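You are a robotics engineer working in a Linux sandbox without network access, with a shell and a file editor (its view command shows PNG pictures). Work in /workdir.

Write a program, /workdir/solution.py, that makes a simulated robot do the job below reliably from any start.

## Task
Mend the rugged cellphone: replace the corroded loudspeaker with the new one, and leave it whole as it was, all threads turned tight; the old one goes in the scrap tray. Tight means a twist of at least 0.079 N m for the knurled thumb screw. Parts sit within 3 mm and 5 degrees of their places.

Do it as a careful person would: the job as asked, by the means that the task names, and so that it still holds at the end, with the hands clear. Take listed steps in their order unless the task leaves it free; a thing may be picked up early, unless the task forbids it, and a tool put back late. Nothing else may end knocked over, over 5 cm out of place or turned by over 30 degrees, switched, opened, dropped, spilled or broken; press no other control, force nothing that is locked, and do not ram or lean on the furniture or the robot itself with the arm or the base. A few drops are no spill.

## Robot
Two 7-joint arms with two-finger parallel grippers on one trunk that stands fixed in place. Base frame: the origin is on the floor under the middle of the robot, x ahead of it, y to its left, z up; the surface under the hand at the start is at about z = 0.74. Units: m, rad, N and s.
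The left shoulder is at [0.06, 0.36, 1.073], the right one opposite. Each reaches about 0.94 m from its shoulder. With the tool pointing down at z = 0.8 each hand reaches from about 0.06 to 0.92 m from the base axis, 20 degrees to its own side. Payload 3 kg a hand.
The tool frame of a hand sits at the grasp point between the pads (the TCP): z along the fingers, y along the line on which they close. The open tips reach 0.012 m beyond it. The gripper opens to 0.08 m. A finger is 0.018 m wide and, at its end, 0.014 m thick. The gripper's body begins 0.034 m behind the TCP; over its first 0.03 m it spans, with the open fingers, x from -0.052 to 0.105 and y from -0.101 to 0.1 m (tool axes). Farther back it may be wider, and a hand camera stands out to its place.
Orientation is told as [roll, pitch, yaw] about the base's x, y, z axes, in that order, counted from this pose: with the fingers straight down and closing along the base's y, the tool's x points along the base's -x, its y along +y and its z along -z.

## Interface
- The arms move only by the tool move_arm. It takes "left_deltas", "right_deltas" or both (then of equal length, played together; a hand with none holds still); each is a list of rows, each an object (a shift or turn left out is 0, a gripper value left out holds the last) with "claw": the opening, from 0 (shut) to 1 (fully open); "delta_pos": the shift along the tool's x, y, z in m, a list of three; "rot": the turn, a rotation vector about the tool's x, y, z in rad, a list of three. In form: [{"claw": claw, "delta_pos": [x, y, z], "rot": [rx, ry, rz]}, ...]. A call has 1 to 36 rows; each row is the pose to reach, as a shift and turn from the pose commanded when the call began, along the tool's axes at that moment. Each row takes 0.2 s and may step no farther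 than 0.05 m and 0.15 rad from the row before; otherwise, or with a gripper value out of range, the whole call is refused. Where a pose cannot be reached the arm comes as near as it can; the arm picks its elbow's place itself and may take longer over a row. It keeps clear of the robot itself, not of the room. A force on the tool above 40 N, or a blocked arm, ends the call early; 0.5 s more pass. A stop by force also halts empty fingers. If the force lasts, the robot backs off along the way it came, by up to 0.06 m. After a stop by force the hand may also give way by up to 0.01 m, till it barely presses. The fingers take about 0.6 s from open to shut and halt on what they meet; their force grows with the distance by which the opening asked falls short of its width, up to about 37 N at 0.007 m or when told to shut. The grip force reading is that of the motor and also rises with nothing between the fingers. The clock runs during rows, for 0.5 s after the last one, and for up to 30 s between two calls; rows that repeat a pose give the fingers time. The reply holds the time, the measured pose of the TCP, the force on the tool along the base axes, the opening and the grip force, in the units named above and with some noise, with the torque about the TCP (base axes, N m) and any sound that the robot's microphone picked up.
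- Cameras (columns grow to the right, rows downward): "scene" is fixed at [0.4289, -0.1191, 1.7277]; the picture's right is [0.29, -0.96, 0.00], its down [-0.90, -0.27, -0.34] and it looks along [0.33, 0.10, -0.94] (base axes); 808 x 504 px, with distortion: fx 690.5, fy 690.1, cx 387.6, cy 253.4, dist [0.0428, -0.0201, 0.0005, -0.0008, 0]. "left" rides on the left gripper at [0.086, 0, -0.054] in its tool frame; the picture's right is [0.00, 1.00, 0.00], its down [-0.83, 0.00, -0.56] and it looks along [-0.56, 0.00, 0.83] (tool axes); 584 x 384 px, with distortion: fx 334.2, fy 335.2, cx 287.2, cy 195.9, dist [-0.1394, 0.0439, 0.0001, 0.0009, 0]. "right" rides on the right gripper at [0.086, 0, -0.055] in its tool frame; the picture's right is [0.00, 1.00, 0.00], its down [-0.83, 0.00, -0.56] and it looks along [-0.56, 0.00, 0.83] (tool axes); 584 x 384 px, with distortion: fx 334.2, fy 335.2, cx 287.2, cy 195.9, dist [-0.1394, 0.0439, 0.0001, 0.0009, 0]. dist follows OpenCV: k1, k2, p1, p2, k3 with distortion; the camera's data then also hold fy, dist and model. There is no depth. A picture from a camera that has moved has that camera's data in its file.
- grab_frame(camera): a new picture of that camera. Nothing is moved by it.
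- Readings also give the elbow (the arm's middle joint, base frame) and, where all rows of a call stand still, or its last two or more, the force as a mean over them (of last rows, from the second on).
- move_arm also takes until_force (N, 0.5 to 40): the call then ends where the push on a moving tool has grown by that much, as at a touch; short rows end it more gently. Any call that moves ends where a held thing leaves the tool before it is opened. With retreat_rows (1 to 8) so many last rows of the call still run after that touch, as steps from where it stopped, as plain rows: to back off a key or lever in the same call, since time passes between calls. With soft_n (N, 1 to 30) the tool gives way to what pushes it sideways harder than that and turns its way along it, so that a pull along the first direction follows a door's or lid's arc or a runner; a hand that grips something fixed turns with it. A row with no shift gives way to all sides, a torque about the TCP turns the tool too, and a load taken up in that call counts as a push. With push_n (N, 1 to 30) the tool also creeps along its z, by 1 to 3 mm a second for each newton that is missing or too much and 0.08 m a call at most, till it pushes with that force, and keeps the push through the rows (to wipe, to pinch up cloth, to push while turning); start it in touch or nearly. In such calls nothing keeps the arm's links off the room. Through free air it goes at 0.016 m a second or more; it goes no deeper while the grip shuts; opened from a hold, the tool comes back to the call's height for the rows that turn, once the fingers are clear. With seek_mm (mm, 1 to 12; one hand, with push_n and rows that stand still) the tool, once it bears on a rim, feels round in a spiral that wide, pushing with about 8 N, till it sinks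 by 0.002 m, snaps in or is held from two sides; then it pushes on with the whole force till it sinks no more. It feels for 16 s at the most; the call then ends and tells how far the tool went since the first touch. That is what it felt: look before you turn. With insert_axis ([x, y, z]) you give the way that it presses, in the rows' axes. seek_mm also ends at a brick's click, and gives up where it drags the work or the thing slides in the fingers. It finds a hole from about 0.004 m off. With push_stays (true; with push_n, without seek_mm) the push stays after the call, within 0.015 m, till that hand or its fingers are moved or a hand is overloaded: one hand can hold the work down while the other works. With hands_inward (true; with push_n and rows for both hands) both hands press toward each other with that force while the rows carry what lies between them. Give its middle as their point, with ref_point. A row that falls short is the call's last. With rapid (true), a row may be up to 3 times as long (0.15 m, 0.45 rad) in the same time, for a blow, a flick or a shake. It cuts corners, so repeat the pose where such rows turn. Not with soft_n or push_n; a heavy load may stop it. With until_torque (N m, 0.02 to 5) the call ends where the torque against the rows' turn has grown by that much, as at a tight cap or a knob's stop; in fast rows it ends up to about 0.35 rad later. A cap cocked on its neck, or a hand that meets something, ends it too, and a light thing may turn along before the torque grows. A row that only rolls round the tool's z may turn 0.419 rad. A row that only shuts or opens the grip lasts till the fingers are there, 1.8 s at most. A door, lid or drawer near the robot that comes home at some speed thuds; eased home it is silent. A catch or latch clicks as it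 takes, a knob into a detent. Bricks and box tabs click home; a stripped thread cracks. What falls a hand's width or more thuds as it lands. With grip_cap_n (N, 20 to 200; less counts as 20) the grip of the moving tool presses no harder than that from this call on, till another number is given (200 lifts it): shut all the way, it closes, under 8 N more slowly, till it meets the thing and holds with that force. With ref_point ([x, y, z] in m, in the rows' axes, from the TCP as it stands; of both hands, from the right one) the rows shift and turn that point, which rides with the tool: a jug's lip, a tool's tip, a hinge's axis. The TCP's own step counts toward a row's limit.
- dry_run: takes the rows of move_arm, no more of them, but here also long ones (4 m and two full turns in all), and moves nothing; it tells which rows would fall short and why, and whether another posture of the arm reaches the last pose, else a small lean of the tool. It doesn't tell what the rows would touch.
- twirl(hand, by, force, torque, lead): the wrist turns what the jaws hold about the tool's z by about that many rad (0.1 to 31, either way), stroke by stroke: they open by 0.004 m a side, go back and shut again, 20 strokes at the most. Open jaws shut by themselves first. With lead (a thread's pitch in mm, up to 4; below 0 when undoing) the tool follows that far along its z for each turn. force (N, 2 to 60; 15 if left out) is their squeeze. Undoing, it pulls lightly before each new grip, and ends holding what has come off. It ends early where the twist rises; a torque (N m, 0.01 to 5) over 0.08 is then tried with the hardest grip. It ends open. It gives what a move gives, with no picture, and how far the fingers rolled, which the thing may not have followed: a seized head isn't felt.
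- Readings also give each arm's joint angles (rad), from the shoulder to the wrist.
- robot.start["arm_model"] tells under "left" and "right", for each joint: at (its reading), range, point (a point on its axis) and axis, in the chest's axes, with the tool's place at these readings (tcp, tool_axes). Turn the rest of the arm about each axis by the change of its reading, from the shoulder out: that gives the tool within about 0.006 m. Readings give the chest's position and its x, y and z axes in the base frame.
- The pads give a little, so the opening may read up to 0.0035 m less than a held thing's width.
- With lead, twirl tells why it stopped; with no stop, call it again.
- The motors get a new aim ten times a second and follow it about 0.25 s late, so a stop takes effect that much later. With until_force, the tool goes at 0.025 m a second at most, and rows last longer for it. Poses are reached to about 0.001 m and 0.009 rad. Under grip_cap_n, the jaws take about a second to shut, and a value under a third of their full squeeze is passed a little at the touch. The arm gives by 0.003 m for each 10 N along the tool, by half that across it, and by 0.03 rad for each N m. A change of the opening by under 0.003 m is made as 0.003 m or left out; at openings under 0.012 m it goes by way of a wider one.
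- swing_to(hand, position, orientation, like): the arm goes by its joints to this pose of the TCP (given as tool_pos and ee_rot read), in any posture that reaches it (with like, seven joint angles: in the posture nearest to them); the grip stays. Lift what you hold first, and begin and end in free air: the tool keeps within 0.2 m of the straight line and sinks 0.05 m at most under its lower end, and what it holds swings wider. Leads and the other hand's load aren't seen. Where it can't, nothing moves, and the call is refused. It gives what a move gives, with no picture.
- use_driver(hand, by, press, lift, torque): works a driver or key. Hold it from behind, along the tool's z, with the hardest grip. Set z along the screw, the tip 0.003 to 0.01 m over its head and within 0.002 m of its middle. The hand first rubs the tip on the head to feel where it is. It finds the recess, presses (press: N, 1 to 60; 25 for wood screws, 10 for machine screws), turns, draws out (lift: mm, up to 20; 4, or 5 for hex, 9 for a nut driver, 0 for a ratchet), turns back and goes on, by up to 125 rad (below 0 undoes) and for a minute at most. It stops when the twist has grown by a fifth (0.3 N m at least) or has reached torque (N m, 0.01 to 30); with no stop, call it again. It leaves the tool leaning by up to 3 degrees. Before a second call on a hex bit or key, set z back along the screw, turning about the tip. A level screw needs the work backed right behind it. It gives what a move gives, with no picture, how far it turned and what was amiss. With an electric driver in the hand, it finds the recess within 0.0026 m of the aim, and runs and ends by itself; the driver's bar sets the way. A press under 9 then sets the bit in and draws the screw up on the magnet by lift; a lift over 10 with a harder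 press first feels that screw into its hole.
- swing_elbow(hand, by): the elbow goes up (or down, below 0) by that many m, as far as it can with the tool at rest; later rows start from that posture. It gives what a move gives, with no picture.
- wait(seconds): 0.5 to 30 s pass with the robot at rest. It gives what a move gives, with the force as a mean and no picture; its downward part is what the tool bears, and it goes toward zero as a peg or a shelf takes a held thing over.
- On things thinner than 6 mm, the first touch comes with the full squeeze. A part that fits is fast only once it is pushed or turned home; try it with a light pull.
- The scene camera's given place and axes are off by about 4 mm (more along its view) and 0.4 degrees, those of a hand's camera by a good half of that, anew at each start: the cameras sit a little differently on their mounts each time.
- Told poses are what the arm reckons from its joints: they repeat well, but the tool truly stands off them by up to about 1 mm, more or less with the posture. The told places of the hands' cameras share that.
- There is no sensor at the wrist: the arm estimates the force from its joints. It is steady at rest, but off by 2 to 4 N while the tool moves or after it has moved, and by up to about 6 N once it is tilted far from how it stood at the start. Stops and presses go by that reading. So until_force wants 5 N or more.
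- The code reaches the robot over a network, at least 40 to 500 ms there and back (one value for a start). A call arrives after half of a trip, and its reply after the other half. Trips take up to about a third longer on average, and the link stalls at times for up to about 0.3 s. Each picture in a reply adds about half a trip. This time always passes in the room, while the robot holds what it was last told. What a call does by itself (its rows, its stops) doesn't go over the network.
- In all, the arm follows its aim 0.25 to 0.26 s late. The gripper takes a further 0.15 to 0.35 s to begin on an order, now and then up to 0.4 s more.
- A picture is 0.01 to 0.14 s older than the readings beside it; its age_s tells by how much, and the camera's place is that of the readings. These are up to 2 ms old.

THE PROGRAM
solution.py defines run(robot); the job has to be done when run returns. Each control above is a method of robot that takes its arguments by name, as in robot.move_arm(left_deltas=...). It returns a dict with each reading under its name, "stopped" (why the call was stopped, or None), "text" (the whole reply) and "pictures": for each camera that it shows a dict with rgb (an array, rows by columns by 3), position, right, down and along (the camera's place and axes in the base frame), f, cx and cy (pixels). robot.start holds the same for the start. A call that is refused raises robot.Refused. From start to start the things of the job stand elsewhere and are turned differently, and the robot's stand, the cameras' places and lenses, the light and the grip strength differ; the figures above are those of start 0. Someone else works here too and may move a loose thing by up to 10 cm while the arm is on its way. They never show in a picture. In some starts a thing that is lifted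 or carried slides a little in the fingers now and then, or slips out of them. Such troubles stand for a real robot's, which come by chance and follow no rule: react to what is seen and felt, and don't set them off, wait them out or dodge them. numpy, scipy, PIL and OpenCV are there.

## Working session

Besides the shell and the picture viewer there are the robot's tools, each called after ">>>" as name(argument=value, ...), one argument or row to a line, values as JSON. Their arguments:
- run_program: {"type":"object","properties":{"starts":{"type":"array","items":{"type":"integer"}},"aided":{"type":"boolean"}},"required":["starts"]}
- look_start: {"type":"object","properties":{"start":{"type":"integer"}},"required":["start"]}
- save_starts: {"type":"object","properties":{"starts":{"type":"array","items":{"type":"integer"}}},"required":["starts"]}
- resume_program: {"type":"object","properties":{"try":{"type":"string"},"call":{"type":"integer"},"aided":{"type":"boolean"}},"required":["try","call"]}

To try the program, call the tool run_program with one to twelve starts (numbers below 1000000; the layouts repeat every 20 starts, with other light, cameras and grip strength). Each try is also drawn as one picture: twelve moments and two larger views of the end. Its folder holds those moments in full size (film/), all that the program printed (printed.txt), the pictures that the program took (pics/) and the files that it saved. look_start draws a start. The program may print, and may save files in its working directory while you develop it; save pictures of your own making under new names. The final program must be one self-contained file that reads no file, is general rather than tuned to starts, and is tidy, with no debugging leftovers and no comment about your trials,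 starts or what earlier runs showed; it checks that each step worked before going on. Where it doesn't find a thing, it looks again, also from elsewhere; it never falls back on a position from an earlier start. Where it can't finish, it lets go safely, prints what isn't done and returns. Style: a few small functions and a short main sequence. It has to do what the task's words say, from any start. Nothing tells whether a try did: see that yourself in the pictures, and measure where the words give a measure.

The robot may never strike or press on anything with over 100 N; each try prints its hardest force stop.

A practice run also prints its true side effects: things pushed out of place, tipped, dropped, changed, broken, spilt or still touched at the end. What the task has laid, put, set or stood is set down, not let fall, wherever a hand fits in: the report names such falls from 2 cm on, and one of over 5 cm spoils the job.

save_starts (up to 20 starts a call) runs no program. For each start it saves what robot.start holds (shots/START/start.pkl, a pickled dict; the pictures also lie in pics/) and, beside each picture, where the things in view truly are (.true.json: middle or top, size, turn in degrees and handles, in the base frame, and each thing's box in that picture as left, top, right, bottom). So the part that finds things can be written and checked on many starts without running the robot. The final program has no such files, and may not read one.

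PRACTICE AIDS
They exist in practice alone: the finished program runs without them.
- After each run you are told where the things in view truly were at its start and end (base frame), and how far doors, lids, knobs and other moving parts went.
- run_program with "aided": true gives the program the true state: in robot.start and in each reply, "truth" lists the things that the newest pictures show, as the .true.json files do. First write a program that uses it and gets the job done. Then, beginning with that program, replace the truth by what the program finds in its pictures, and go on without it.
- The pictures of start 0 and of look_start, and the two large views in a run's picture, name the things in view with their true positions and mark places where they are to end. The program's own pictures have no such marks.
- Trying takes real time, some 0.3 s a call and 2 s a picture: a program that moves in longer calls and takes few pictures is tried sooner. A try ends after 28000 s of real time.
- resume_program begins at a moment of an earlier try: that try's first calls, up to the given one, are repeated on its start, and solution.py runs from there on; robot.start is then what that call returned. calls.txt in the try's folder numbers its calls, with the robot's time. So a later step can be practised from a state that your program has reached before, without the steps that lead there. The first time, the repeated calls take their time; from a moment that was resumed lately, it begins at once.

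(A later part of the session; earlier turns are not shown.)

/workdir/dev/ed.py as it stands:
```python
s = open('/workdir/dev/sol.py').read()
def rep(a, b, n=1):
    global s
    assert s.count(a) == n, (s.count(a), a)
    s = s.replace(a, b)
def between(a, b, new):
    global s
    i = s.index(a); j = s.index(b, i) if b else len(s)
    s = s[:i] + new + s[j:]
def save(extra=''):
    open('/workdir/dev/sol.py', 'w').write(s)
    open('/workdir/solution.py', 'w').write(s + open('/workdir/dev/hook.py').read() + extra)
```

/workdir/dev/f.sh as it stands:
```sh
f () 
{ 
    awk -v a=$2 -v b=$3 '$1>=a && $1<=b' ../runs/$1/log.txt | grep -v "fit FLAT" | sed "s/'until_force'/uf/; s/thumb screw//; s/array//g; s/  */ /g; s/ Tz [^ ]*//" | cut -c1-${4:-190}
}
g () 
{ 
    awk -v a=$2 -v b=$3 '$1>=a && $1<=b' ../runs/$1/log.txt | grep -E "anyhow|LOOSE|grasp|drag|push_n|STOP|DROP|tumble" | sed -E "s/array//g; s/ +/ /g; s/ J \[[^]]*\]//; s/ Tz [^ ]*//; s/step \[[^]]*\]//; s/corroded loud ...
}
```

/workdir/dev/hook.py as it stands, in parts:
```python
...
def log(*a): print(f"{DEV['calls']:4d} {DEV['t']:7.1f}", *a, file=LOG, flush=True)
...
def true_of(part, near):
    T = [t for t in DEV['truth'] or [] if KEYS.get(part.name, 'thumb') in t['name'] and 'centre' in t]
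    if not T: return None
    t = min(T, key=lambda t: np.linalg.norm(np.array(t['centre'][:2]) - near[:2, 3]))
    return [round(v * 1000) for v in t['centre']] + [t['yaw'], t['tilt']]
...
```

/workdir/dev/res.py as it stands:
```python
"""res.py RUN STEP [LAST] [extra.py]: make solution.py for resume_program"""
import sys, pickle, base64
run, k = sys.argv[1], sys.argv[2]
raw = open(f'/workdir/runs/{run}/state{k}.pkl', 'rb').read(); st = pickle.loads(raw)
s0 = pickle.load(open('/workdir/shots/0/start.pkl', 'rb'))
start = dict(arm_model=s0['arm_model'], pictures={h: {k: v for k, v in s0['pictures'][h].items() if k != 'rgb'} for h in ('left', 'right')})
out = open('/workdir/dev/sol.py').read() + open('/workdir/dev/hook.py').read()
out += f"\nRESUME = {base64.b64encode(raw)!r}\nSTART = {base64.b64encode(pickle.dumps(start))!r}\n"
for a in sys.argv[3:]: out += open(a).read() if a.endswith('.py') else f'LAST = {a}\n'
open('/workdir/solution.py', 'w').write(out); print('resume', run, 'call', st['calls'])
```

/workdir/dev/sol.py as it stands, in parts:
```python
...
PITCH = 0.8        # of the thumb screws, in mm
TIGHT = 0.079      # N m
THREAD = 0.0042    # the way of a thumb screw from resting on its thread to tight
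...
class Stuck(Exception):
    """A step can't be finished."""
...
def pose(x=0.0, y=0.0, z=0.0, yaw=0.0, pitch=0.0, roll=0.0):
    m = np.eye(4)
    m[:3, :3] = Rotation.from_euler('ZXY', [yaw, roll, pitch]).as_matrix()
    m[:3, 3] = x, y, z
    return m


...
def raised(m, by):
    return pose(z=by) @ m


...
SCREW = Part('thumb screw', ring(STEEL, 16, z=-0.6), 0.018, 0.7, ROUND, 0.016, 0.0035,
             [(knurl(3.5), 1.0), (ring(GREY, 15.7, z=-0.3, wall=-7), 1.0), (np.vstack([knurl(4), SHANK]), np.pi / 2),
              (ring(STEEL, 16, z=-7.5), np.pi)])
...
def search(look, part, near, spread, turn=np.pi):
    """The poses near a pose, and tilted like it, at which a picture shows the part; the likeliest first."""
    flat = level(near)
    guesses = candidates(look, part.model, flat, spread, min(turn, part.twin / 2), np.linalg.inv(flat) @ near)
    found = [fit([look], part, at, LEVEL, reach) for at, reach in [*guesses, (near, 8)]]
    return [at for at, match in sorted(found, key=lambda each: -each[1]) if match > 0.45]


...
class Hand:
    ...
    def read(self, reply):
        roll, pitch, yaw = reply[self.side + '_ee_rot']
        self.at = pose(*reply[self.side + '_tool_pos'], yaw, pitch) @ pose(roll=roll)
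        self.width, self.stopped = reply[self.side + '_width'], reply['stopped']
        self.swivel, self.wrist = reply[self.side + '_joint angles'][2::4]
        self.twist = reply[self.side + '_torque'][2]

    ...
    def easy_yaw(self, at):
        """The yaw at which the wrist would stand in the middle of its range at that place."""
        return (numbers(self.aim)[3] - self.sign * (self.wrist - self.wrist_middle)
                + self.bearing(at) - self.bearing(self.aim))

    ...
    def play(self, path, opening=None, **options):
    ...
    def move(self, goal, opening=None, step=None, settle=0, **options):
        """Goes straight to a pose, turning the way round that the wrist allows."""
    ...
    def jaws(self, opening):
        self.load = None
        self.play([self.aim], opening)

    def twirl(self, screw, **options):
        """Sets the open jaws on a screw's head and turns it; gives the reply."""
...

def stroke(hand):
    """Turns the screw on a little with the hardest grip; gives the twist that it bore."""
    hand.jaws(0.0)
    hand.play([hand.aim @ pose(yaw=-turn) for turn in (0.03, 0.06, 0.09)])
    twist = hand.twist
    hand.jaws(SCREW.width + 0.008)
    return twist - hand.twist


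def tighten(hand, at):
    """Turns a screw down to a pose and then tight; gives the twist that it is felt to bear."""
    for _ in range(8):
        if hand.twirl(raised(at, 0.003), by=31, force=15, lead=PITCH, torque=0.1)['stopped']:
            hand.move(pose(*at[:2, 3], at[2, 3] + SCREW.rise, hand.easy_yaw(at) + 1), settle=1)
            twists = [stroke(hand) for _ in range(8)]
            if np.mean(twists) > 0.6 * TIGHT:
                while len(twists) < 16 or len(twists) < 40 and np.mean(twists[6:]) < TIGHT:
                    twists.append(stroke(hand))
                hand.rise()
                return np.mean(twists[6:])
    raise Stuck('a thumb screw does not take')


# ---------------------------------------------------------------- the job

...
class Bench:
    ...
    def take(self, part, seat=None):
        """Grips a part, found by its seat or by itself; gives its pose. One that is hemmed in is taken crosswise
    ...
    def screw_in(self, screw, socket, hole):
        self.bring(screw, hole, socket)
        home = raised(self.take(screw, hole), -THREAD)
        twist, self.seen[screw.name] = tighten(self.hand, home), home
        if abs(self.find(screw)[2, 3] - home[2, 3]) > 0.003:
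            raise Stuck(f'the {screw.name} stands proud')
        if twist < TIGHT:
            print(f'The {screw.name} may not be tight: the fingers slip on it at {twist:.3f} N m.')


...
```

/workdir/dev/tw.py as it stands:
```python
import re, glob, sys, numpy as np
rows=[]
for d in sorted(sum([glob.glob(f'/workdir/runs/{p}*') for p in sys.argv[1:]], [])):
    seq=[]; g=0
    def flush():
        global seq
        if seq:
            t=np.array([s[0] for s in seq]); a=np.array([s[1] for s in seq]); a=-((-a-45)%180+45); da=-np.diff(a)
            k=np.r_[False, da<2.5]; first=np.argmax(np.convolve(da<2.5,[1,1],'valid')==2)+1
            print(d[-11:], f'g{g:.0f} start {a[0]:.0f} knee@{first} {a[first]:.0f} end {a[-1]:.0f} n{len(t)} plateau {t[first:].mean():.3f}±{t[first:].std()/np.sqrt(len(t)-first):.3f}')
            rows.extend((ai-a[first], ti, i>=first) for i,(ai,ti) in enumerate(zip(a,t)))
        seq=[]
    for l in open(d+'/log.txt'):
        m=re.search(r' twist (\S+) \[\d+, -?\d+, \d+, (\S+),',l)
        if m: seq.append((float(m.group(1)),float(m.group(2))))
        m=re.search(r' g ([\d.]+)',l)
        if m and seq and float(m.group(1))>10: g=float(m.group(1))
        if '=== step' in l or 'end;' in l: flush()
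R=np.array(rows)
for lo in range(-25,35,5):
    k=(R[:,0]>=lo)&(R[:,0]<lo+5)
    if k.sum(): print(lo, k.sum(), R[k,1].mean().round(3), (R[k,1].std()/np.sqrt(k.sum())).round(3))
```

```bash
cd /workdir/dev; . ./f.sh; n=$(grep -n "=== step 11" ../runs/052_start132/log.txt | cut -d: -f1); sed -n "$((n+30)),$((n+70))p" ../runs/052_start132/log.txt | sed "s/array//g; s/  */ /g; s/ J \[[^]]*\]//" | cut -c1-330
```

```text
 373 1072.0 fit FLAT upper thumb screw [107, 108] [658.4 115.0 795.2 -10.9 -0.0 -0.0] 0.94 step [-0.3 -0.1 -0.0 -0.0 -0.0 -1.1] true None
 374 1076.4 move_ l 15 [618.2 60.0 846.3 -90.4 0.1 -0.1] F [-0.6 1.5 -0.6] Tz 0.02 w 0.08 g 0.0 
 376 1078.6 move_ l 4 [658.2 60.7 825.4 -90.3 0.0 0.2] F [-1.9 1.5 0.8] Tz -0.08 w 0.08 g 0.1 
 377 1078.6 fit LOOSE rear shell [109, 110] [658.6 59.9 780.8 -90.3 0.0 -0.1] 0.94 step [ 0.0 0.2 -0.3 -0.1 0.0 -0.0] true None
 377 1078.6 fit FLAT rear shell [109, 110] [658.6 60.1 781.0 -90.4 0.0 -0.0] 0.94 step [-0.2 -0.0 -0.0 -0.0 0.0 -0.0] true None
 378 1083.1 move_ l 15 [659.0 115.3 812.1 -0.2 -0.1 -0.1] F [-1.2 0.6 -0.7] Tz -0.19 w 0.0296 g 0.0 
 379 1085.3 move_ l 7 {'until_force': 8} [658.5 115.0 798.6 -0.3 0.0 -0.1] F [0.4 2.9 1.1] Tz 0.09 w 0.0296 g 0.0 
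 380 1086.8 move_ l 1 [658.5 115.1 798.6 -0.3 0.0 0.0] F [0.3 2.9 1.2] Tz 0.05 w 0.0144 g 39.0 
 380 1086.8 grasp ok upper thumb screw [658.9 115.1 798.7 -0.4 0.0 0.0] true None
 381 1088.0 move_ l 1 [658.5 115.1 798.6 -0.3 0.0 0.0] F [0.4 2.7 1.0] Tz 0.06 w 0.0246 g 0.1 
 382 1089.0 move_ l 1 [658.6 115.0 797.3 -0.3 0.0 0.0] F [0.3 1.9 0.7] Tz 0.03 w 0.0246 g 0.1 
 383 1157.4 twirl l 0 {'by': 31, 'force': 15, 'lead': 0.8, 'torque': 0.1} [658.1 116.1 794.2 119.0 0.1 -0.1] F [-1.2 1.2 0.3] Tz 0.0 w 0.025 g 0.1 ['fingers rolled: 19.897', 'strokes: 7']
 384 1158.5 move_ l 1 [658.1 116.1 794.1 119.0 0.0 -0.1] F [-1.2 1.2 0.2] Tz 0.01 w 0.025 g 0.0 
 385 1159.7 move_ l 2 [659.1 115.6 797.9 119.0 0.1 -0.2] F [-0.3 1.3 -0.7] Tz -0.06 w 0.025 g 0.1 
 386 1223.4 twirl l 0 {'by': 31, 'force': 15, 'lead': 0.8, 'torque': 0.1} [657.9 115.0 795.8 118.8 0.6 0.0] F [-1.5 1.7 -0.7] Tz -0.03 w 0.025 g 0.1 ['fingers rolled: 15.708', 'strokes: 6']
 387 1224.5 move_ l 1 [657.9 115.0 795.8 118.8 0.6 0.0] F [-1.5 1.6 -0.7] Tz -0.03 w 0.025 g 0.1 
 388 1225.6 move_ l 1 [658.6 114.7 796.9 118.8 -0.4 0.1] F [ 1.1 2.6 -0.6] Tz 0.02 w 0.025 g 0.1 
 389 1251.1 twirl l 0 {'by': 31, 'force': 15, 'lead': 0.8, 'torque': 0.1} [ 658.0 115.1 796.4 -135.1 -0.3 -0.2] F [-1.6 2.7 1.0] Tz 0.06 w 0.025 g 0.1 STOP ['fingers rolled: 1.71', 'strokes: 3', 'stopped: the twist at the wrist rose to the torque asked for']
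 390 1255.3 move_ l 17 [658.6 115.0 794.5 -26.5 -0.3 -0.1] F [0.7 1.0 0.4] Tz -0.05 w 0.025 g 0.0 
 391 1256.8 move_ l 1 [658.6 115.0 794.4 -26.1 -0.3 -0.1] F [ 0.4 0.7 -0.3] Tz -0.02 w 0.0144 g 39.1 
 392 1258.3 move_ l 3 [658.8 114.9 794.4 -31.3 -0.2 -0.1] F [-0.2 0.7 -0.1] Tz 0.04 w 0.0144 g 38.9 
 393 1259.7 move_ l 1 [658.7 114.9 794.4 -31.3 -0.3 -0.1] F [-0.4 0.6 -0.2] Tz -0.02 w 0.0246 g 0.0 
 393 1259.7 twist 0.06 None
 394 1261.2 move_ l 1 [658.8 115.0 794.4 -31.3 -0.3 -0.1] F [-0.3 0.8 -0.1] Tz -0.03 w 0.0144 g 38.6 
 395 1262.6 move_ l 3 [658.7 114.9 794.4 -36.4 -0.2 0.0] F [-1.3 1.9 -0.1] Tz 0.09 w 0.0144 g 39.6 
 396 1264.0 move_ l 1 [658.7 114.9 794.4 -36.6 -0.2 0.0] F [-1.3 2.1 -0.1] Tz -0.06 w 0.0246 g 0.2 
 396 1264.0 twist 0.15 None
 397 1265.5 move_ l 1 [658.7 114.9 794.4 -36.6 -0.2 0.0] F [-1.3 2.1 0.0] Tz -0.06 w 0.0144 g 38.9 
 398 1267.0 move_ l 3 [658.7 114.9 794.4 -41.4 -0.2 0.0] F [ 0.9 3.2 -1.2] Tz -0.11 w 0.0144 g 38.7 
 399 1268.5 move_ l 1 [658.7 114.9 794.4 -42.0 -0.2 0.0] F [ 1.4 2.6 -1.9] Tz -0.08 w 0.0246 g 0.0 
 399 1268.5 twist -0.03 None
 400 1269.9 move_ l 1 [658.7 114.9 794.4 -42.0 -0.2 0.0] F [ 1.3 2.6 -1.8] Tz -0.08 w 0.0144 g 38.7 
 401 1271.4 move_ l 3 [658.7 114.9 794.4 -46.8 -0.2 0.0] F [-0.4 1.6 0.4] Tz -0.07 w 0.0144 g 39.1 
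 402 1272.8 move_ l 1 [658.7 114.9 794.4 -46.8 -0.2 0.0] F [-0.3 1.6 0.2] Tz -0.14 w 0.0246 g 0.1 
 402 1272.8 twist 0.07 None
 403 1274.0 move_ l 1 [658.6 114.9 794.4 -46.8 -0.2 0.0] F [-0.3 1.7 0.3] Tz -0.14 w 0.0144 g 38.7 
 404 1275.5 move_ l 3 [658.7 114.8 794.4 -52.0 -0.2 0.0] F [-0.4 1.0 0.0] Tz 0.1 w 0.0144 g 38.8 
 405 1276.9 move_ l 1 [658.7 114.8 794.4 -52.0 -0.2 0.0] F [-0.4 1.4 0.1] Tz 0.02 w 0.0246 g 0.0 
 405 1276.9 twist 0.08 None
 406 1278.5 move_ l 1 [658.7 114.8 794.4 -52.0 -0.2 0.0] F [-0.4 1.3 0.1] Tz 0.03 w 0.0144 g 39.0 
 407 1279.9 move_ l 3 [658.6 114.8 794.4 -57.0 -0.2 0.0] F [-1.5 1.0 0.5] Tz -0.01 w 0.0144 g 39.0 
```

```bash
cd /workdir/dev; ls ../runs | cut -c1-3 | uniq -c | tail -22 | tr '\n' ' '; echo; python3 tw.py 043 049 046 047 048 2>&1 | tail -50
```

```text
      1 031       6 032       6 033       1 034      12 035       1 036       1 037       1 038       8 039       1 040       1 041       1 042      10 043      12 044       3 045       1 046       1 047       1 048      10 049       1 050       1 051      12 052 
43_start100 g34 start -107 knee@6 -131 end -145 n19 plateau 0.080±0.016
43_start100 g34 start -111 knee@7 -136 end -145 n16 plateau 0.104±0.013
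43_start101 g43 start -118 knee@2 -121 end -149 n16 plateau 0.108±0.009
43_start101 g43 start -93 knee@7 -121 end -130 n16 plateau 0.100±0.008
43_start102 g34 start -137 knee@4 -151 end -172 n16 plateau 0.093±0.003
43_start102 g34 start -85 knee@7 -110 end -118 n16 plateau 0.088±0.010
43_start103 g31 start -89 knee@7 -113 end -123 n17 plateau 0.080±0.011
43_start103 g31 start -110 knee@4 -128 end -145 n19 plateau 0.087±0.011
43_start104 g37 start -92 knee@7 -119 end -128 n16 plateau 0.098±0.013
43_start104 g37 start -108 knee@2 -114 end -138 n16 plateau 0.086±0.008
43_start105 g45 start -91 knee@10 -133 end -140 n16 plateau 0.123±0.008
43_start105 g45 start -112 knee@8 -146 end -156 n16 plateau 0.091±0.015
43_start106 g46 start -89 knee@9 -127 end -135 n16 plateau 0.111±0.012
43_start106 g44 start -107 knee@3 -117 end -149 n17 plateau 0.076±0.018
43_start107 g39 start -91 knee@7 -119 end -126 n16 plateau 0.079±0.006
43_start107 g39 start -109 knee@8 -133 end -139 n16 plateau 0.096±0.011
43_start108 g38 start -94 knee@7 -120 end -127 n16 plateau 0.088±0.013
43_start108 g38 start -106 knee@8 -133 end -141 n16 plateau 0.091±0.010
43_start109 g35 start -93 knee@7 -117 end -125 n16 plateau 0.077±0.005
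43_start109 g35 start -94 knee@4 -109 end -124 n19 plateau 0.079±0.006
48_start118 g41 start -116 knee@3 -127 end -143 n16 plateau 0.079±0.007
48_start118 g40 start -110 knee@7 -135 end -143 n16 plateau 0.108±0.029
49_start127 g42 start -179 knee@6 -204 end -213 n16 plateau 0.104±0.012
49_start127 g42 start -202 knee@1 -204 end -51 n16 plateau 0.079±0.007
49_start128 g40 start -137 knee@6 -159 end -169 n16 plateau 0.086±0.012
49_start128 g39 start -192 knee@7 -217 end -45 n16 plateau 0.082±0.007
49_start129 g37 start -112 knee@5 -133 end -144 n16 plateau 0.093±0.014
49_start129 g37 start -97 knee@5 -116 end -126 n16 plateau 0.101±0.010
49_start130 g40 start -112 knee@6 -134 end -143 n16 plateau 0.091±0.027
49_start130 g40 start -112 knee@4 -126 end -141 n16 plateau 0.092±0.010
49_start131 g37 start -138 knee@4 -153 end -173 n16 plateau 0.092±0.008
49_start131 g37 start -179 knee@9 -209 end -217 n16 plateau 0.090±0.006
-25 13 0.075 0.017
-20 22 0.099 0.007
-15 30 0.093 0.004
-10 106 0.09 0.005
-5 117 0.091 0.004
0 74 0.09 0.004
5 39 0.092 0.005
10 34 0.079 0.006
15 27 0.073 0.005
20 27 0.071 0.005
25 14 0.05 0.014
30 4 0.068 0.009
```

```bash
cd /workdir/dev; cat > x9.py <<'E'

_tighten = tighten
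def tighten(hand, at):
    r = _tighten(hand, at)
    def yaw():
        hand.read(hand.robot.wait(seconds=0.5)); hand.robot.grab_frame(camera=hand.side); return true_of(SCREW, at)
    log('EXP base', r, yaw())
    for name, path, n, rise in (('same', (0.03, 0.06, 0.09), 10, 0), ('long', (0.1, 0.2, 0.3), 8, 0), ('fast', (0.4,), 6, 0), ('slow', tuple(np.arange(1, 21) * 0.01), 6, 0), ('deep', (0.03, 0.06, 0.09), 10, -0.0015), ('high', (0.03, 0.06, 0.09), 10, 0.002)):
        hand.jaws(SCREW.width + 0.008)
        hand.move(pose(*at[:2, 3], at[2, 3] + 0.02, hand.easy_yaw(at) + 1.3))
        hand.move(pose(*at[:2, 3], at[2, 3] + SCREW.rise + rise, hand.easy_yaw(at) + 1.3), settle=1, step=0.003)
        tw = []
        for _ in range(n):
            hand.jaws(0.0)
            hand.play([hand.aim @ pose(yaw=-t) for t in path])
            t = hand.twist; hand.jaws(SCREW.width + 0.008); tw.append(t - hand.twist)
        hand.rise()
        log('EXP', name, np.round(np.mean(tw), 3), yaw())
    return r
E
python3 res.py 043_start103 12 x9.py
```

```text
resume 043_start103 call 415
```

>>> resume_program(
  try="043_start103",
  call=415,
  aided=true,
)

```text
start 103: the program ran to its end; ended at 1681 s after 287 calls; force stops 0; side effects: none; picture: runs/053_start103/film.png
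truly, at the start (base frame, m): new loudspeaker middle [0.648, -0.125, 0.755], turned -96.0 degrees; yellow rear shell middle [0.608, 0.16, 0.771], turned -90.0 degrees; knurled thumb screw middle [0.608, 0.215, 0.782], turned -90.0 degrees; knurled thumb screw middle [0.608, 0.105, 0.782], turned -90.0 degrees; scrap tray top [0.549, -0.005, 0.744], turned 158.0 degrees; spare part rest middle [0.648, -0.125, 0.746], turned -96.0 degrees; rugged cellphone middle [0.608, 0.16, 0.766], turned -90.0 degrees; scrap tray middle [0.549, -0.005, 0.751], turned 158.0 degrees; screw stand middle [0.688, 0.36, 0.746], turned -90.0 degrees; leaflet middle [0.894, 0.053, 0.873], turned -78.0 degrees
truly, at the end (base frame, m): yellow rear shell middle [0.608, 0.16, 0.771], turned -90.0 degrees; knurled thumb screw middle [0.608, 0.215, 0.782], turned -122.0 degrees; knurled thumb screw middle [0.608, 0.105, 0.782], turned 172.0 degrees; corroded loudspeaker middle [0.549, -0.006, 0.747], turned -112.0 degrees; scrap tray top [0.549, -0.005, 0.744], turned 158.0 degrees; screw stand middle [0.688, 0.36, 0.746], turned -90.0 degrees; module board middle [0.603, -0.625, 0.746], turned -90.0 degrees; rugged cellphone middle [0.608, 0.16, 0.766], turned -90.0 degrees; spare part rest middle [0.648, -0.125, 0.746], turned -96.0 degrees
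calls 702 looks 11 t 1680.8
```

```bash
cd /workdir/dev; grep -E "EXP| twist |crack" ../runs/053_start103/log.txt | cut -c1-150
```

```text
 458  1363.0     twirl l 0 {'by': 31, 'force': 15, 'lead': 0.8, 'torque': 0.1} [ 607.4  104.9  797.4 -138.3    0.2    0.0] J [ -2  38  27 -29 -94] F [
 462  1370.3 twist 0.08 [608, 105, 782, -109.0, 0]
 465  1373.6 twist 0.05 [608, 105, 782, -114.0, 0]
 468  1377.1 twist 0.07 [608, 105, 782, -119.0, 0]
 471  1380.7 twist 0.08 [608, 105, 782, -124.0, 0]
 474  1384.5 twist 0.07 [608, 105, 782, -126.0, 0]
 477  1387.8 twist 0.07 [608, 105, 782, -127.0, 0]
 480  1391.4 twist 0.07 [608, 105, 782, -128.0, 0]
 483  1395.3 twist 0.16 [608, 105, 782, -129.0, 0]
 486  1398.8 twist 0.16 [608, 105, 782, -131.0, 0]
 489  1402.1 twist 0.08 [608, 105, 782, -132.0, 0]
 492  1405.9 twist 0.11 [608, 105, 782, -134.0, 0]
 495  1409.5 twist 0.04 [608, 105, 782, -134.0, 0]
 498  1413.0 twist 0.03 [608, 105, 782, -135.0, 0]
 501  1416.8 twist 0.09 [608, 105, 782, -136.0, 0]
 504  1420.3 twist 0.05 [608, 105, 782, -138.0, 0]
 507  1423.8 twist 0.1 [608, 105, 782, -139.0, 0]
 510  1426.1 EXP base 0.089 [608, 105, 782, -139.0, 0]
 546  1471.5 EXP same 0.091 [608, 105, 782, -150.0, 0]
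 576  1507.5 EXP long 0.075 [608, 105, 782, -158.0, 0]
 600  1536.6 EXP fast 0.07 [608, 105, 782, -162.0, 0]
 624  1588.1 EXP slow 0.113 [608, 105, 782, 180.0, 0]
 660  1631.0 EXP deep 0.123 [608, 105, 782, 175.0, 0]
 696  1673.1 EXP high 0.094 [608, 105, 782, 172.0, 0]
```

```bash
cd /workdir/dev; cat > x9.py <<'E'

def tighten(hand, at):
    def yaw():
        hand.robot.grab_frame(camera=hand.side); return true_of(SCREW, at)[3]
    for _ in range(8):
        if hand.twirl(raised(at, 0.003), by=31, force=15, lead=PITCH, torque=0.1)['stopped']: break
    for k in range(24):
        if k % 8 == 0:
            hand.move(pose(*at[:2, 3], at[2, 3] + SCREW.rise, hand.easy_yaw(at) + 1), settle=1)
        hand.jaws(0.0); t0 = hand.twist
        hand.play([hand.aim @ pose(yaw=-t) for t in np.arange(1, 21) * 0.01]); t1 = hand.twist
        hand.play([hand.aim] * 10); t2 = hand.twist
        hand.play([hand.aim] * 10); t3 = hand.twist
        hand.jaws(SCREW.width + 0.008); t4 = hand.twist
        hand.play([hand.aim] * 10); t5 = hand.twist
        log('EXP', k, true_of(SCREW, at)[3], t0, t1, t2, t3, t4, t5, 'd', round(t1 - t4, 2), round(t2 - t5, 2))
    hand.rise()
    return 0.1
E
python3 res.py 043_start103 12 x9.py
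```

```text
resume 043_start103 call 415
```

>>> resume_program(
  try="043_start103",
  call=415,
  aided=true,
)

```text
start 103: the program ran to its end; ended at 1737 s after 198 calls; force stops 0; side effects: none; picture: runs/054_start103/film.png
truly, at the start (base frame, m): new loudspeaker middle [0.648, -0.125, 0.755], turned -96.0 degrees; yellow rear shell middle [0.608, 0.16, 0.771], turned -90.0 degrees; knurled thumb screw middle [0.608, 0.215, 0.782], turned -90.0 degrees; knurled thumb screw middle [0.608, 0.105, 0.782], turned -90.0 degrees; scrap tray top [0.549, -0.005, 0.744], turned 158.0 degrees; spare part rest middle [0.648, -0.125, 0.746], turned -96.0 degrees; rugged cellphone middle [0.608, 0.16, 0.766], turned -90.0 degrees; scrap tray middle [0.549, -0.005, 0.751], turned 158.0 degrees; screw stand middle [0.688, 0.36, 0.746], turned -90.0 degrees; leaflet middle [0.894, 0.053, 0.873], turned -78.0 degrees
truly, at the end (base frame, m): yellow rear shell middle [0.608, 0.16, 0.771], turned -90.0 degrees; knurled thumb screw middle [0.608, 0.215, 0.782], turned -122.0 degrees; knurled thumb screw middle [0.608, 0.105, 0.782], turned 163.0 degrees; corroded loudspeaker middle [0.549, -0.006, 0.747], turned -112.0 degrees; scrap tray top [0.549, -0.005, 0.744], turned 158.0 degrees; screw stand middle [0.688, 0.36, 0.746], turned -90.0 degrees; rugged cellphone middle [0.608, 0.16, 0.766], turned -90.0 degrees; module board middle [0.603, -0.625, 0.746], turned -90.0 degrees; spare part rest middle [0.648, -0.125, 0.746], turned -96.0 degrees
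calls 613 looks 11 t 1736.8
```

```bash
cd /workdir/dev; grep -E "EXP|crack" ../runs/054_start103/log.txt | cut -c1-150; python3 res.py 043_start106 12 x9.py
```

```text
 465  1378.3 EXP 0 -114.0 -0.04 -0.06 -0.09 -0.09 -0.13 -0.13 d 0.07 0.04
 471  1392.7 EXP 1 -125.0 -0.13 0.07 0.02 0.02 -0.02 -0.02 d 0.09 0.04
 477  1407.5 EXP 2 -132.0 0.04 0.09 0.05 0.04 -0.01 0.0 d 0.1 0.05
 483  1422.1 EXP 3 -135.0 -0.03 0.07 0.04 0.03 -0.08 -0.07 d 0.15 0.11
 489  1437.0 EXP 4 -140.0 0.01 0.11 0.09 0.07 -0.27 -0.26 d 0.38 0.35
 495  1451.7 EXP 5 -148.0 -0.02 -0.01 -0.05 -0.06 0.0 0.0 d -0.01 -0.05
 501  1466.1 EXP 6 -153.0 -0.11 -0.01 -0.03 -0.05 -0.08 -0.09 d 0.07 0.06
 507  1480.9 EXP 7 -155.0 -0.09 0.14 0.1 0.09 0.03 0.02 d 0.11 0.08
 514  1499.4 EXP 8 -160.0 0.09 -0.07 -0.09 -0.09 -0.18 -0.17 d 0.11 0.08
 520  1514.2 EXP 9 -165.0 -0.14 0.04 0.01 -0.01 0.03 0.01 d 0.01 0.0
 526  1528.8 EXP 10 -166.0 -0.04 -0.04 -0.05 -0.07 -0.03 -0.02 d -0.01 -0.03
 532  1543.6 EXP 11 -171.0 0.05 0.09 0.08 0.06 -0.03 -0.03 d 0.12 0.11
 538  1558.3 EXP 12 -174.0 -0.03 -0.03 -0.08 -0.09 -0.01 -0.02 d -0.02 -0.06
 544  1573.2 EXP 13 -175.0 0.05 -0.03 -0.06 -0.07 -0.17 -0.17 d 0.14 0.11
 550  1587.9 EXP 14 180.0 -0.19 -0.01 -0.06 -0.09 -0.16 -0.17 d 0.15 0.11
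 556  1602.5 EXP 15 179.0 -0.16 0.03 -0.01 -0.04 -0.1 -0.1 d 0.13 0.09
 563  1621.2 EXP 16 176.0 -0.04 -0.06 -0.08 -0.09 -0.12 -0.12 d 0.06 0.04
 569  1636.2 EXP 17 173.0 -0.15 0.05 0.01 -0.01 -0.15 -0.16 d 0.2 0.17
 575  1650.8 EXP 18 172.0 -0.15 0.08 0.05 0.03 -0.05 -0.07 d 0.13 0.12
 581  1665.6 EXP 19 169.0 -0.07 0.11 0.06 0.04 -0.04 -0.04 d 0.15 0.1
 587  1680.2 EXP 20 168.0 -0.03 -0.04 -0.06 -0.07 -0.06 -0.06 d 0.02 0.0
 593  1694.8 EXP 21 165.0 0.0 0.1 0.04 0.01 -0.08 -0.07 d 0.18 0.11
 599  1709.4 EXP 22 164.0 -0.07 0.07 0.03 0.01 -0.03 -0.03 d 0.1 0.06
 605  1724.2 EXP 23 163.0 -0.02 0.08 0.04 0.03 -0.07 -0.08 d 0.15 0.12
resume 043_start106 call 406
```

>>> resume_program(
  try="043_start106",
  call=406,
  aided=true,
)

```text
start 106: the program ran to its end; ended at 1766 s after 198 calls; force stops 0; side effects: none; picture: runs/055_start106/film.png
truly, at the start (base frame, m): new loudspeaker middle [0.666, -0.048, 0.755], turned -55.0 degrees; yellow rear shell middle [0.608, 0.11, 0.771], turned -90.0 degrees; knurled thumb screw middle [0.608, 0.165, 0.782], turned -90.0 degrees; knurled thumb screw middle [0.608, 0.055, 0.782], turned -90.0 degrees; scrap tray top [0.538, -0.037, 0.744], turned 11.0 degrees; screw stand middle [0.688, 0.31, 0.746], turned -90.0 degrees; scrap tray middle [0.538, -0.037, 0.751], turned 11.0 degrees; spare part rest middle [0.666, -0.048, 0.746], turned -55.0 degrees; rugged cellphone middle [0.608, 0.11, 0.766], turned -90.0 degrees
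truly, at the end (base frame, m): yellow rear shell middle [0.608, 0.11, 0.771], turned -90.0 degrees; knurled thumb screw middle [0.608, 0.165, 0.782], turned -135.0 degrees; knurled thumb screw middle [0.608, 0.055, 0.782], turned 135.0 degrees; corroded loudspeaker middle [0.538, -0.037, 0.747], turned -79.0 degrees; scrap tray top [0.538, -0.037, 0.744], turned 11.0 degrees; screw stand middle [0.688, 0.31, 0.746], turned -90.0 degrees; module board middle [0.603, -0.675, 0.746], turned -90.0 degrees; rugged cellphone middle [0.608, 0.11, 0.766], turned -90.0 degrees
calls 604 looks 11 t 1766.2
```

```bash
cd /workdir/dev; ls ../runs | tail -2; grep -E "EXP|crack" ../runs/055_start106/log.txt | cut -c1-150; grep twirl ../runs/055_start106/log.txt | sed -E 's/.*\] Tz//' | cut -c1-200
```

```text
054_start103
055_start106
 456  1406.5 EXP 0 -120.0 0.1 0.01 -0.02 -0.04 -0.07 -0.07 d 0.08 0.05
 462  1421.2 EXP 1 -131.0 -0.07 0.13 0.12 0.11 0.06 0.05 d 0.07 0.07
 468  1436.0 EXP 2 -142.0 0.03 0.06 0.03 0.02 -0.13 -0.13 d 0.19 0.16
 474  1450.9 EXP 3 -152.0 -0.14 0.25 0.21 0.23 0.15 0.13 d 0.1 0.08
 480  1465.6 EXP 4 -159.0 0.15 0.18 0.14 0.14 0.07 0.08 d 0.11 0.06
 486  1480.5 EXP 5 -161.0 0.07 0.21 0.19 0.17 0.16 0.16 d 0.05 0.03
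 492  1495.3 EXP 6 -166.0 0.19 0.15 0.08 0.08 -0.02 -0.02 d 0.17 0.1
 498  1510.0 EXP 7 -175.0 -0.04 0.25 0.23 0.21 0.11 0.12 d 0.14 0.11
 505  1528.4 EXP 8 179.0 0.03 0.14 0.1 0.1 0.01 0.01 d 0.13 0.09
 511  1542.9 EXP 9 178.0 -0.01 0.18 0.12 0.13 0.04 0.05 d 0.14 0.07
 517  1557.5 EXP 10 173.0 0.05 0.19 0.16 0.15 0.05 0.04 d 0.14 0.12
 523  1572.2 EXP 11 169.0 0.01 0.14 0.11 0.08 0.0 0.02 d 0.14 0.09
 529  1587.0 EXP 12 168.0 0.02 0.14 0.13 0.11 0.0 0.01 d 0.14 0.12
 535  1601.9 EXP 13 163.0 0.01 0.26 0.23 0.2 0.09 0.09 d 0.17 0.14
 541  1616.6 EXP 14 161.0 0.09 0.21 0.18 0.17 0.14 0.14 d 0.07 0.04
 547  1631.4 EXP 15 159.0 0.14 0.16 0.15 0.14 0.0 0.01 d 0.16 0.14
 554  1649.7 EXP 16 154.0 0.21 0.25 0.22 0.2 0.09 0.09 d 0.16 0.13
 560  1664.6 EXP 17 154.0 0.08 0.19 0.19 0.17 0.09 0.08 d 0.1 0.11
 566  1679.5 EXP 18 150.0 0.14 0.17 0.11 0.09 -0.02 -0.03 d 0.19 0.14
 572  1694.2 EXP 19 148.0 -0.01 0.14 0.09 0.08 0.02 0.02 d 0.12 0.07
 578  1709.1 EXP 20 147.0 0.02 0.17 0.14 0.13 -0.02 -0.02 d 0.19 0.16
 584  1724.0 EXP 21 144.0 -0.03 -0.01 -0.06 -0.06 -0.02 -0.02 d 0.01 -0.04
 590  1738.8 EXP 22 143.0 -0.06 0.13 0.08 0.07 0.11 0.1 d 0.02 -0.02
 596  1753.7 EXP 23 135.0 0.08 0.26 0.22 0.22 0.1 0.11 d 0.16 0.11
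 -0.03 w 0.0252 g 0.0  ['fingers rolled: 20.071', 'strokes: 7']
 0.06 w 0.0252 g 0.0  ['fingers rolled: 15.708', 'strokes: 6']
 0.01 w 0.0242 g 0.1 STOP ['fingers rolled: 1.536', 'strokes: 4', 'stopped: the twist at the wrist rose to the torque asked for']
```

```bash
cd /workdir/dev; cp sol.py sol_v6.py; python3 - <<'E'
from ed import *
between('def stroke(hand):', '# ---------------------------------------------------------------- the job', '''def stroke(hand):
    """Turns the screw on with the hardest grip, slowly lest the fingers slip; gives the twist that it bore."""
    hand.jaws(0.0)
    hand.play([hand.aim @ pose(yaw=-turn) for turn in np.linspace(0.01, 0.2, 20)])
    twist = hand.twist
    hand.jaws(SCREW.width + 0.008)
    return twist - hand.twist


def tighten(hand, at):
    """Turns a screw down to a pose and on till it is felt to be tight. One reading of the twist tells little."""
    for _ in range(8):
        if hand.twirl(raised(at, 0.003), by=31, force=15, lead=PITCH, torque=0.1)['stopped']:
            hand.move(pose(*at[:2, 3], at[2, 3] + SCREW.rise, hand.easy_yaw(at) + 1.4), settle=1)
            twists = [stroke(hand) for _ in range(14)]
            if np.median(twists[4:]) > TIGHT:
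                return hand.rise()
    raise Stuck('a thumb screw does not get tight')


''')
rep("""        home = raised(self.take(screw, hole), -THREAD)
        twist, self.seen[screw.name] = tighten(self.hand, home), home
""", """        home = self.seen[screw.name] = raised(self.take(screw, hole), -THREAD)
        tighten(self.hand, home)
""")
rep("""        if twist < TIGHT:
            print(f'The {screw.name} may not be tight: the fingers slip on it at {twist:.3f} N m.')
""", "")
save()
E
cat > tw2.py <<'E'
"""tw2.py RUN...: felt twist of each round of strokes"""
import re, glob, sys, numpy as np
allm = []
for d in sorted(sum([glob.glob(f'/workdir/runs/{p}*') for p in sys.argv[1:]], [])):
    seq = []; out = []; g = 0; step = ''
    for l in open(d + '/log.txt'):
        m = re.search(r' twist (\S+) ', l)
        if m and 'twirl' not in l: seq.append(float(m.group(1)))
        m = re.search(r' g ([\d.]+)', l)
        if m and seq and float(m.group(1)) > 10: g = float(m.group(1))
        if len(seq) == 14: out.append(f'{step}:{np.median(seq[4:]):.3f}'); allm.append(np.median(seq[4:])); seq = []
        if '=== step' in l: step = l.split('step')[1].split()[0]
        if 'crack' in l: out.append('CRACK')
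    print(d[-3:], f'g{g:.0f}', *out)
print('mean', np.mean(allm).round(3), 'min', min(allm), 'n', len(allm))
E
awk 'length>120' sol.py; python3 -m pyflakes sol.py 2>&1 | head
```

```text
python3.13: No module named pyflakes
```

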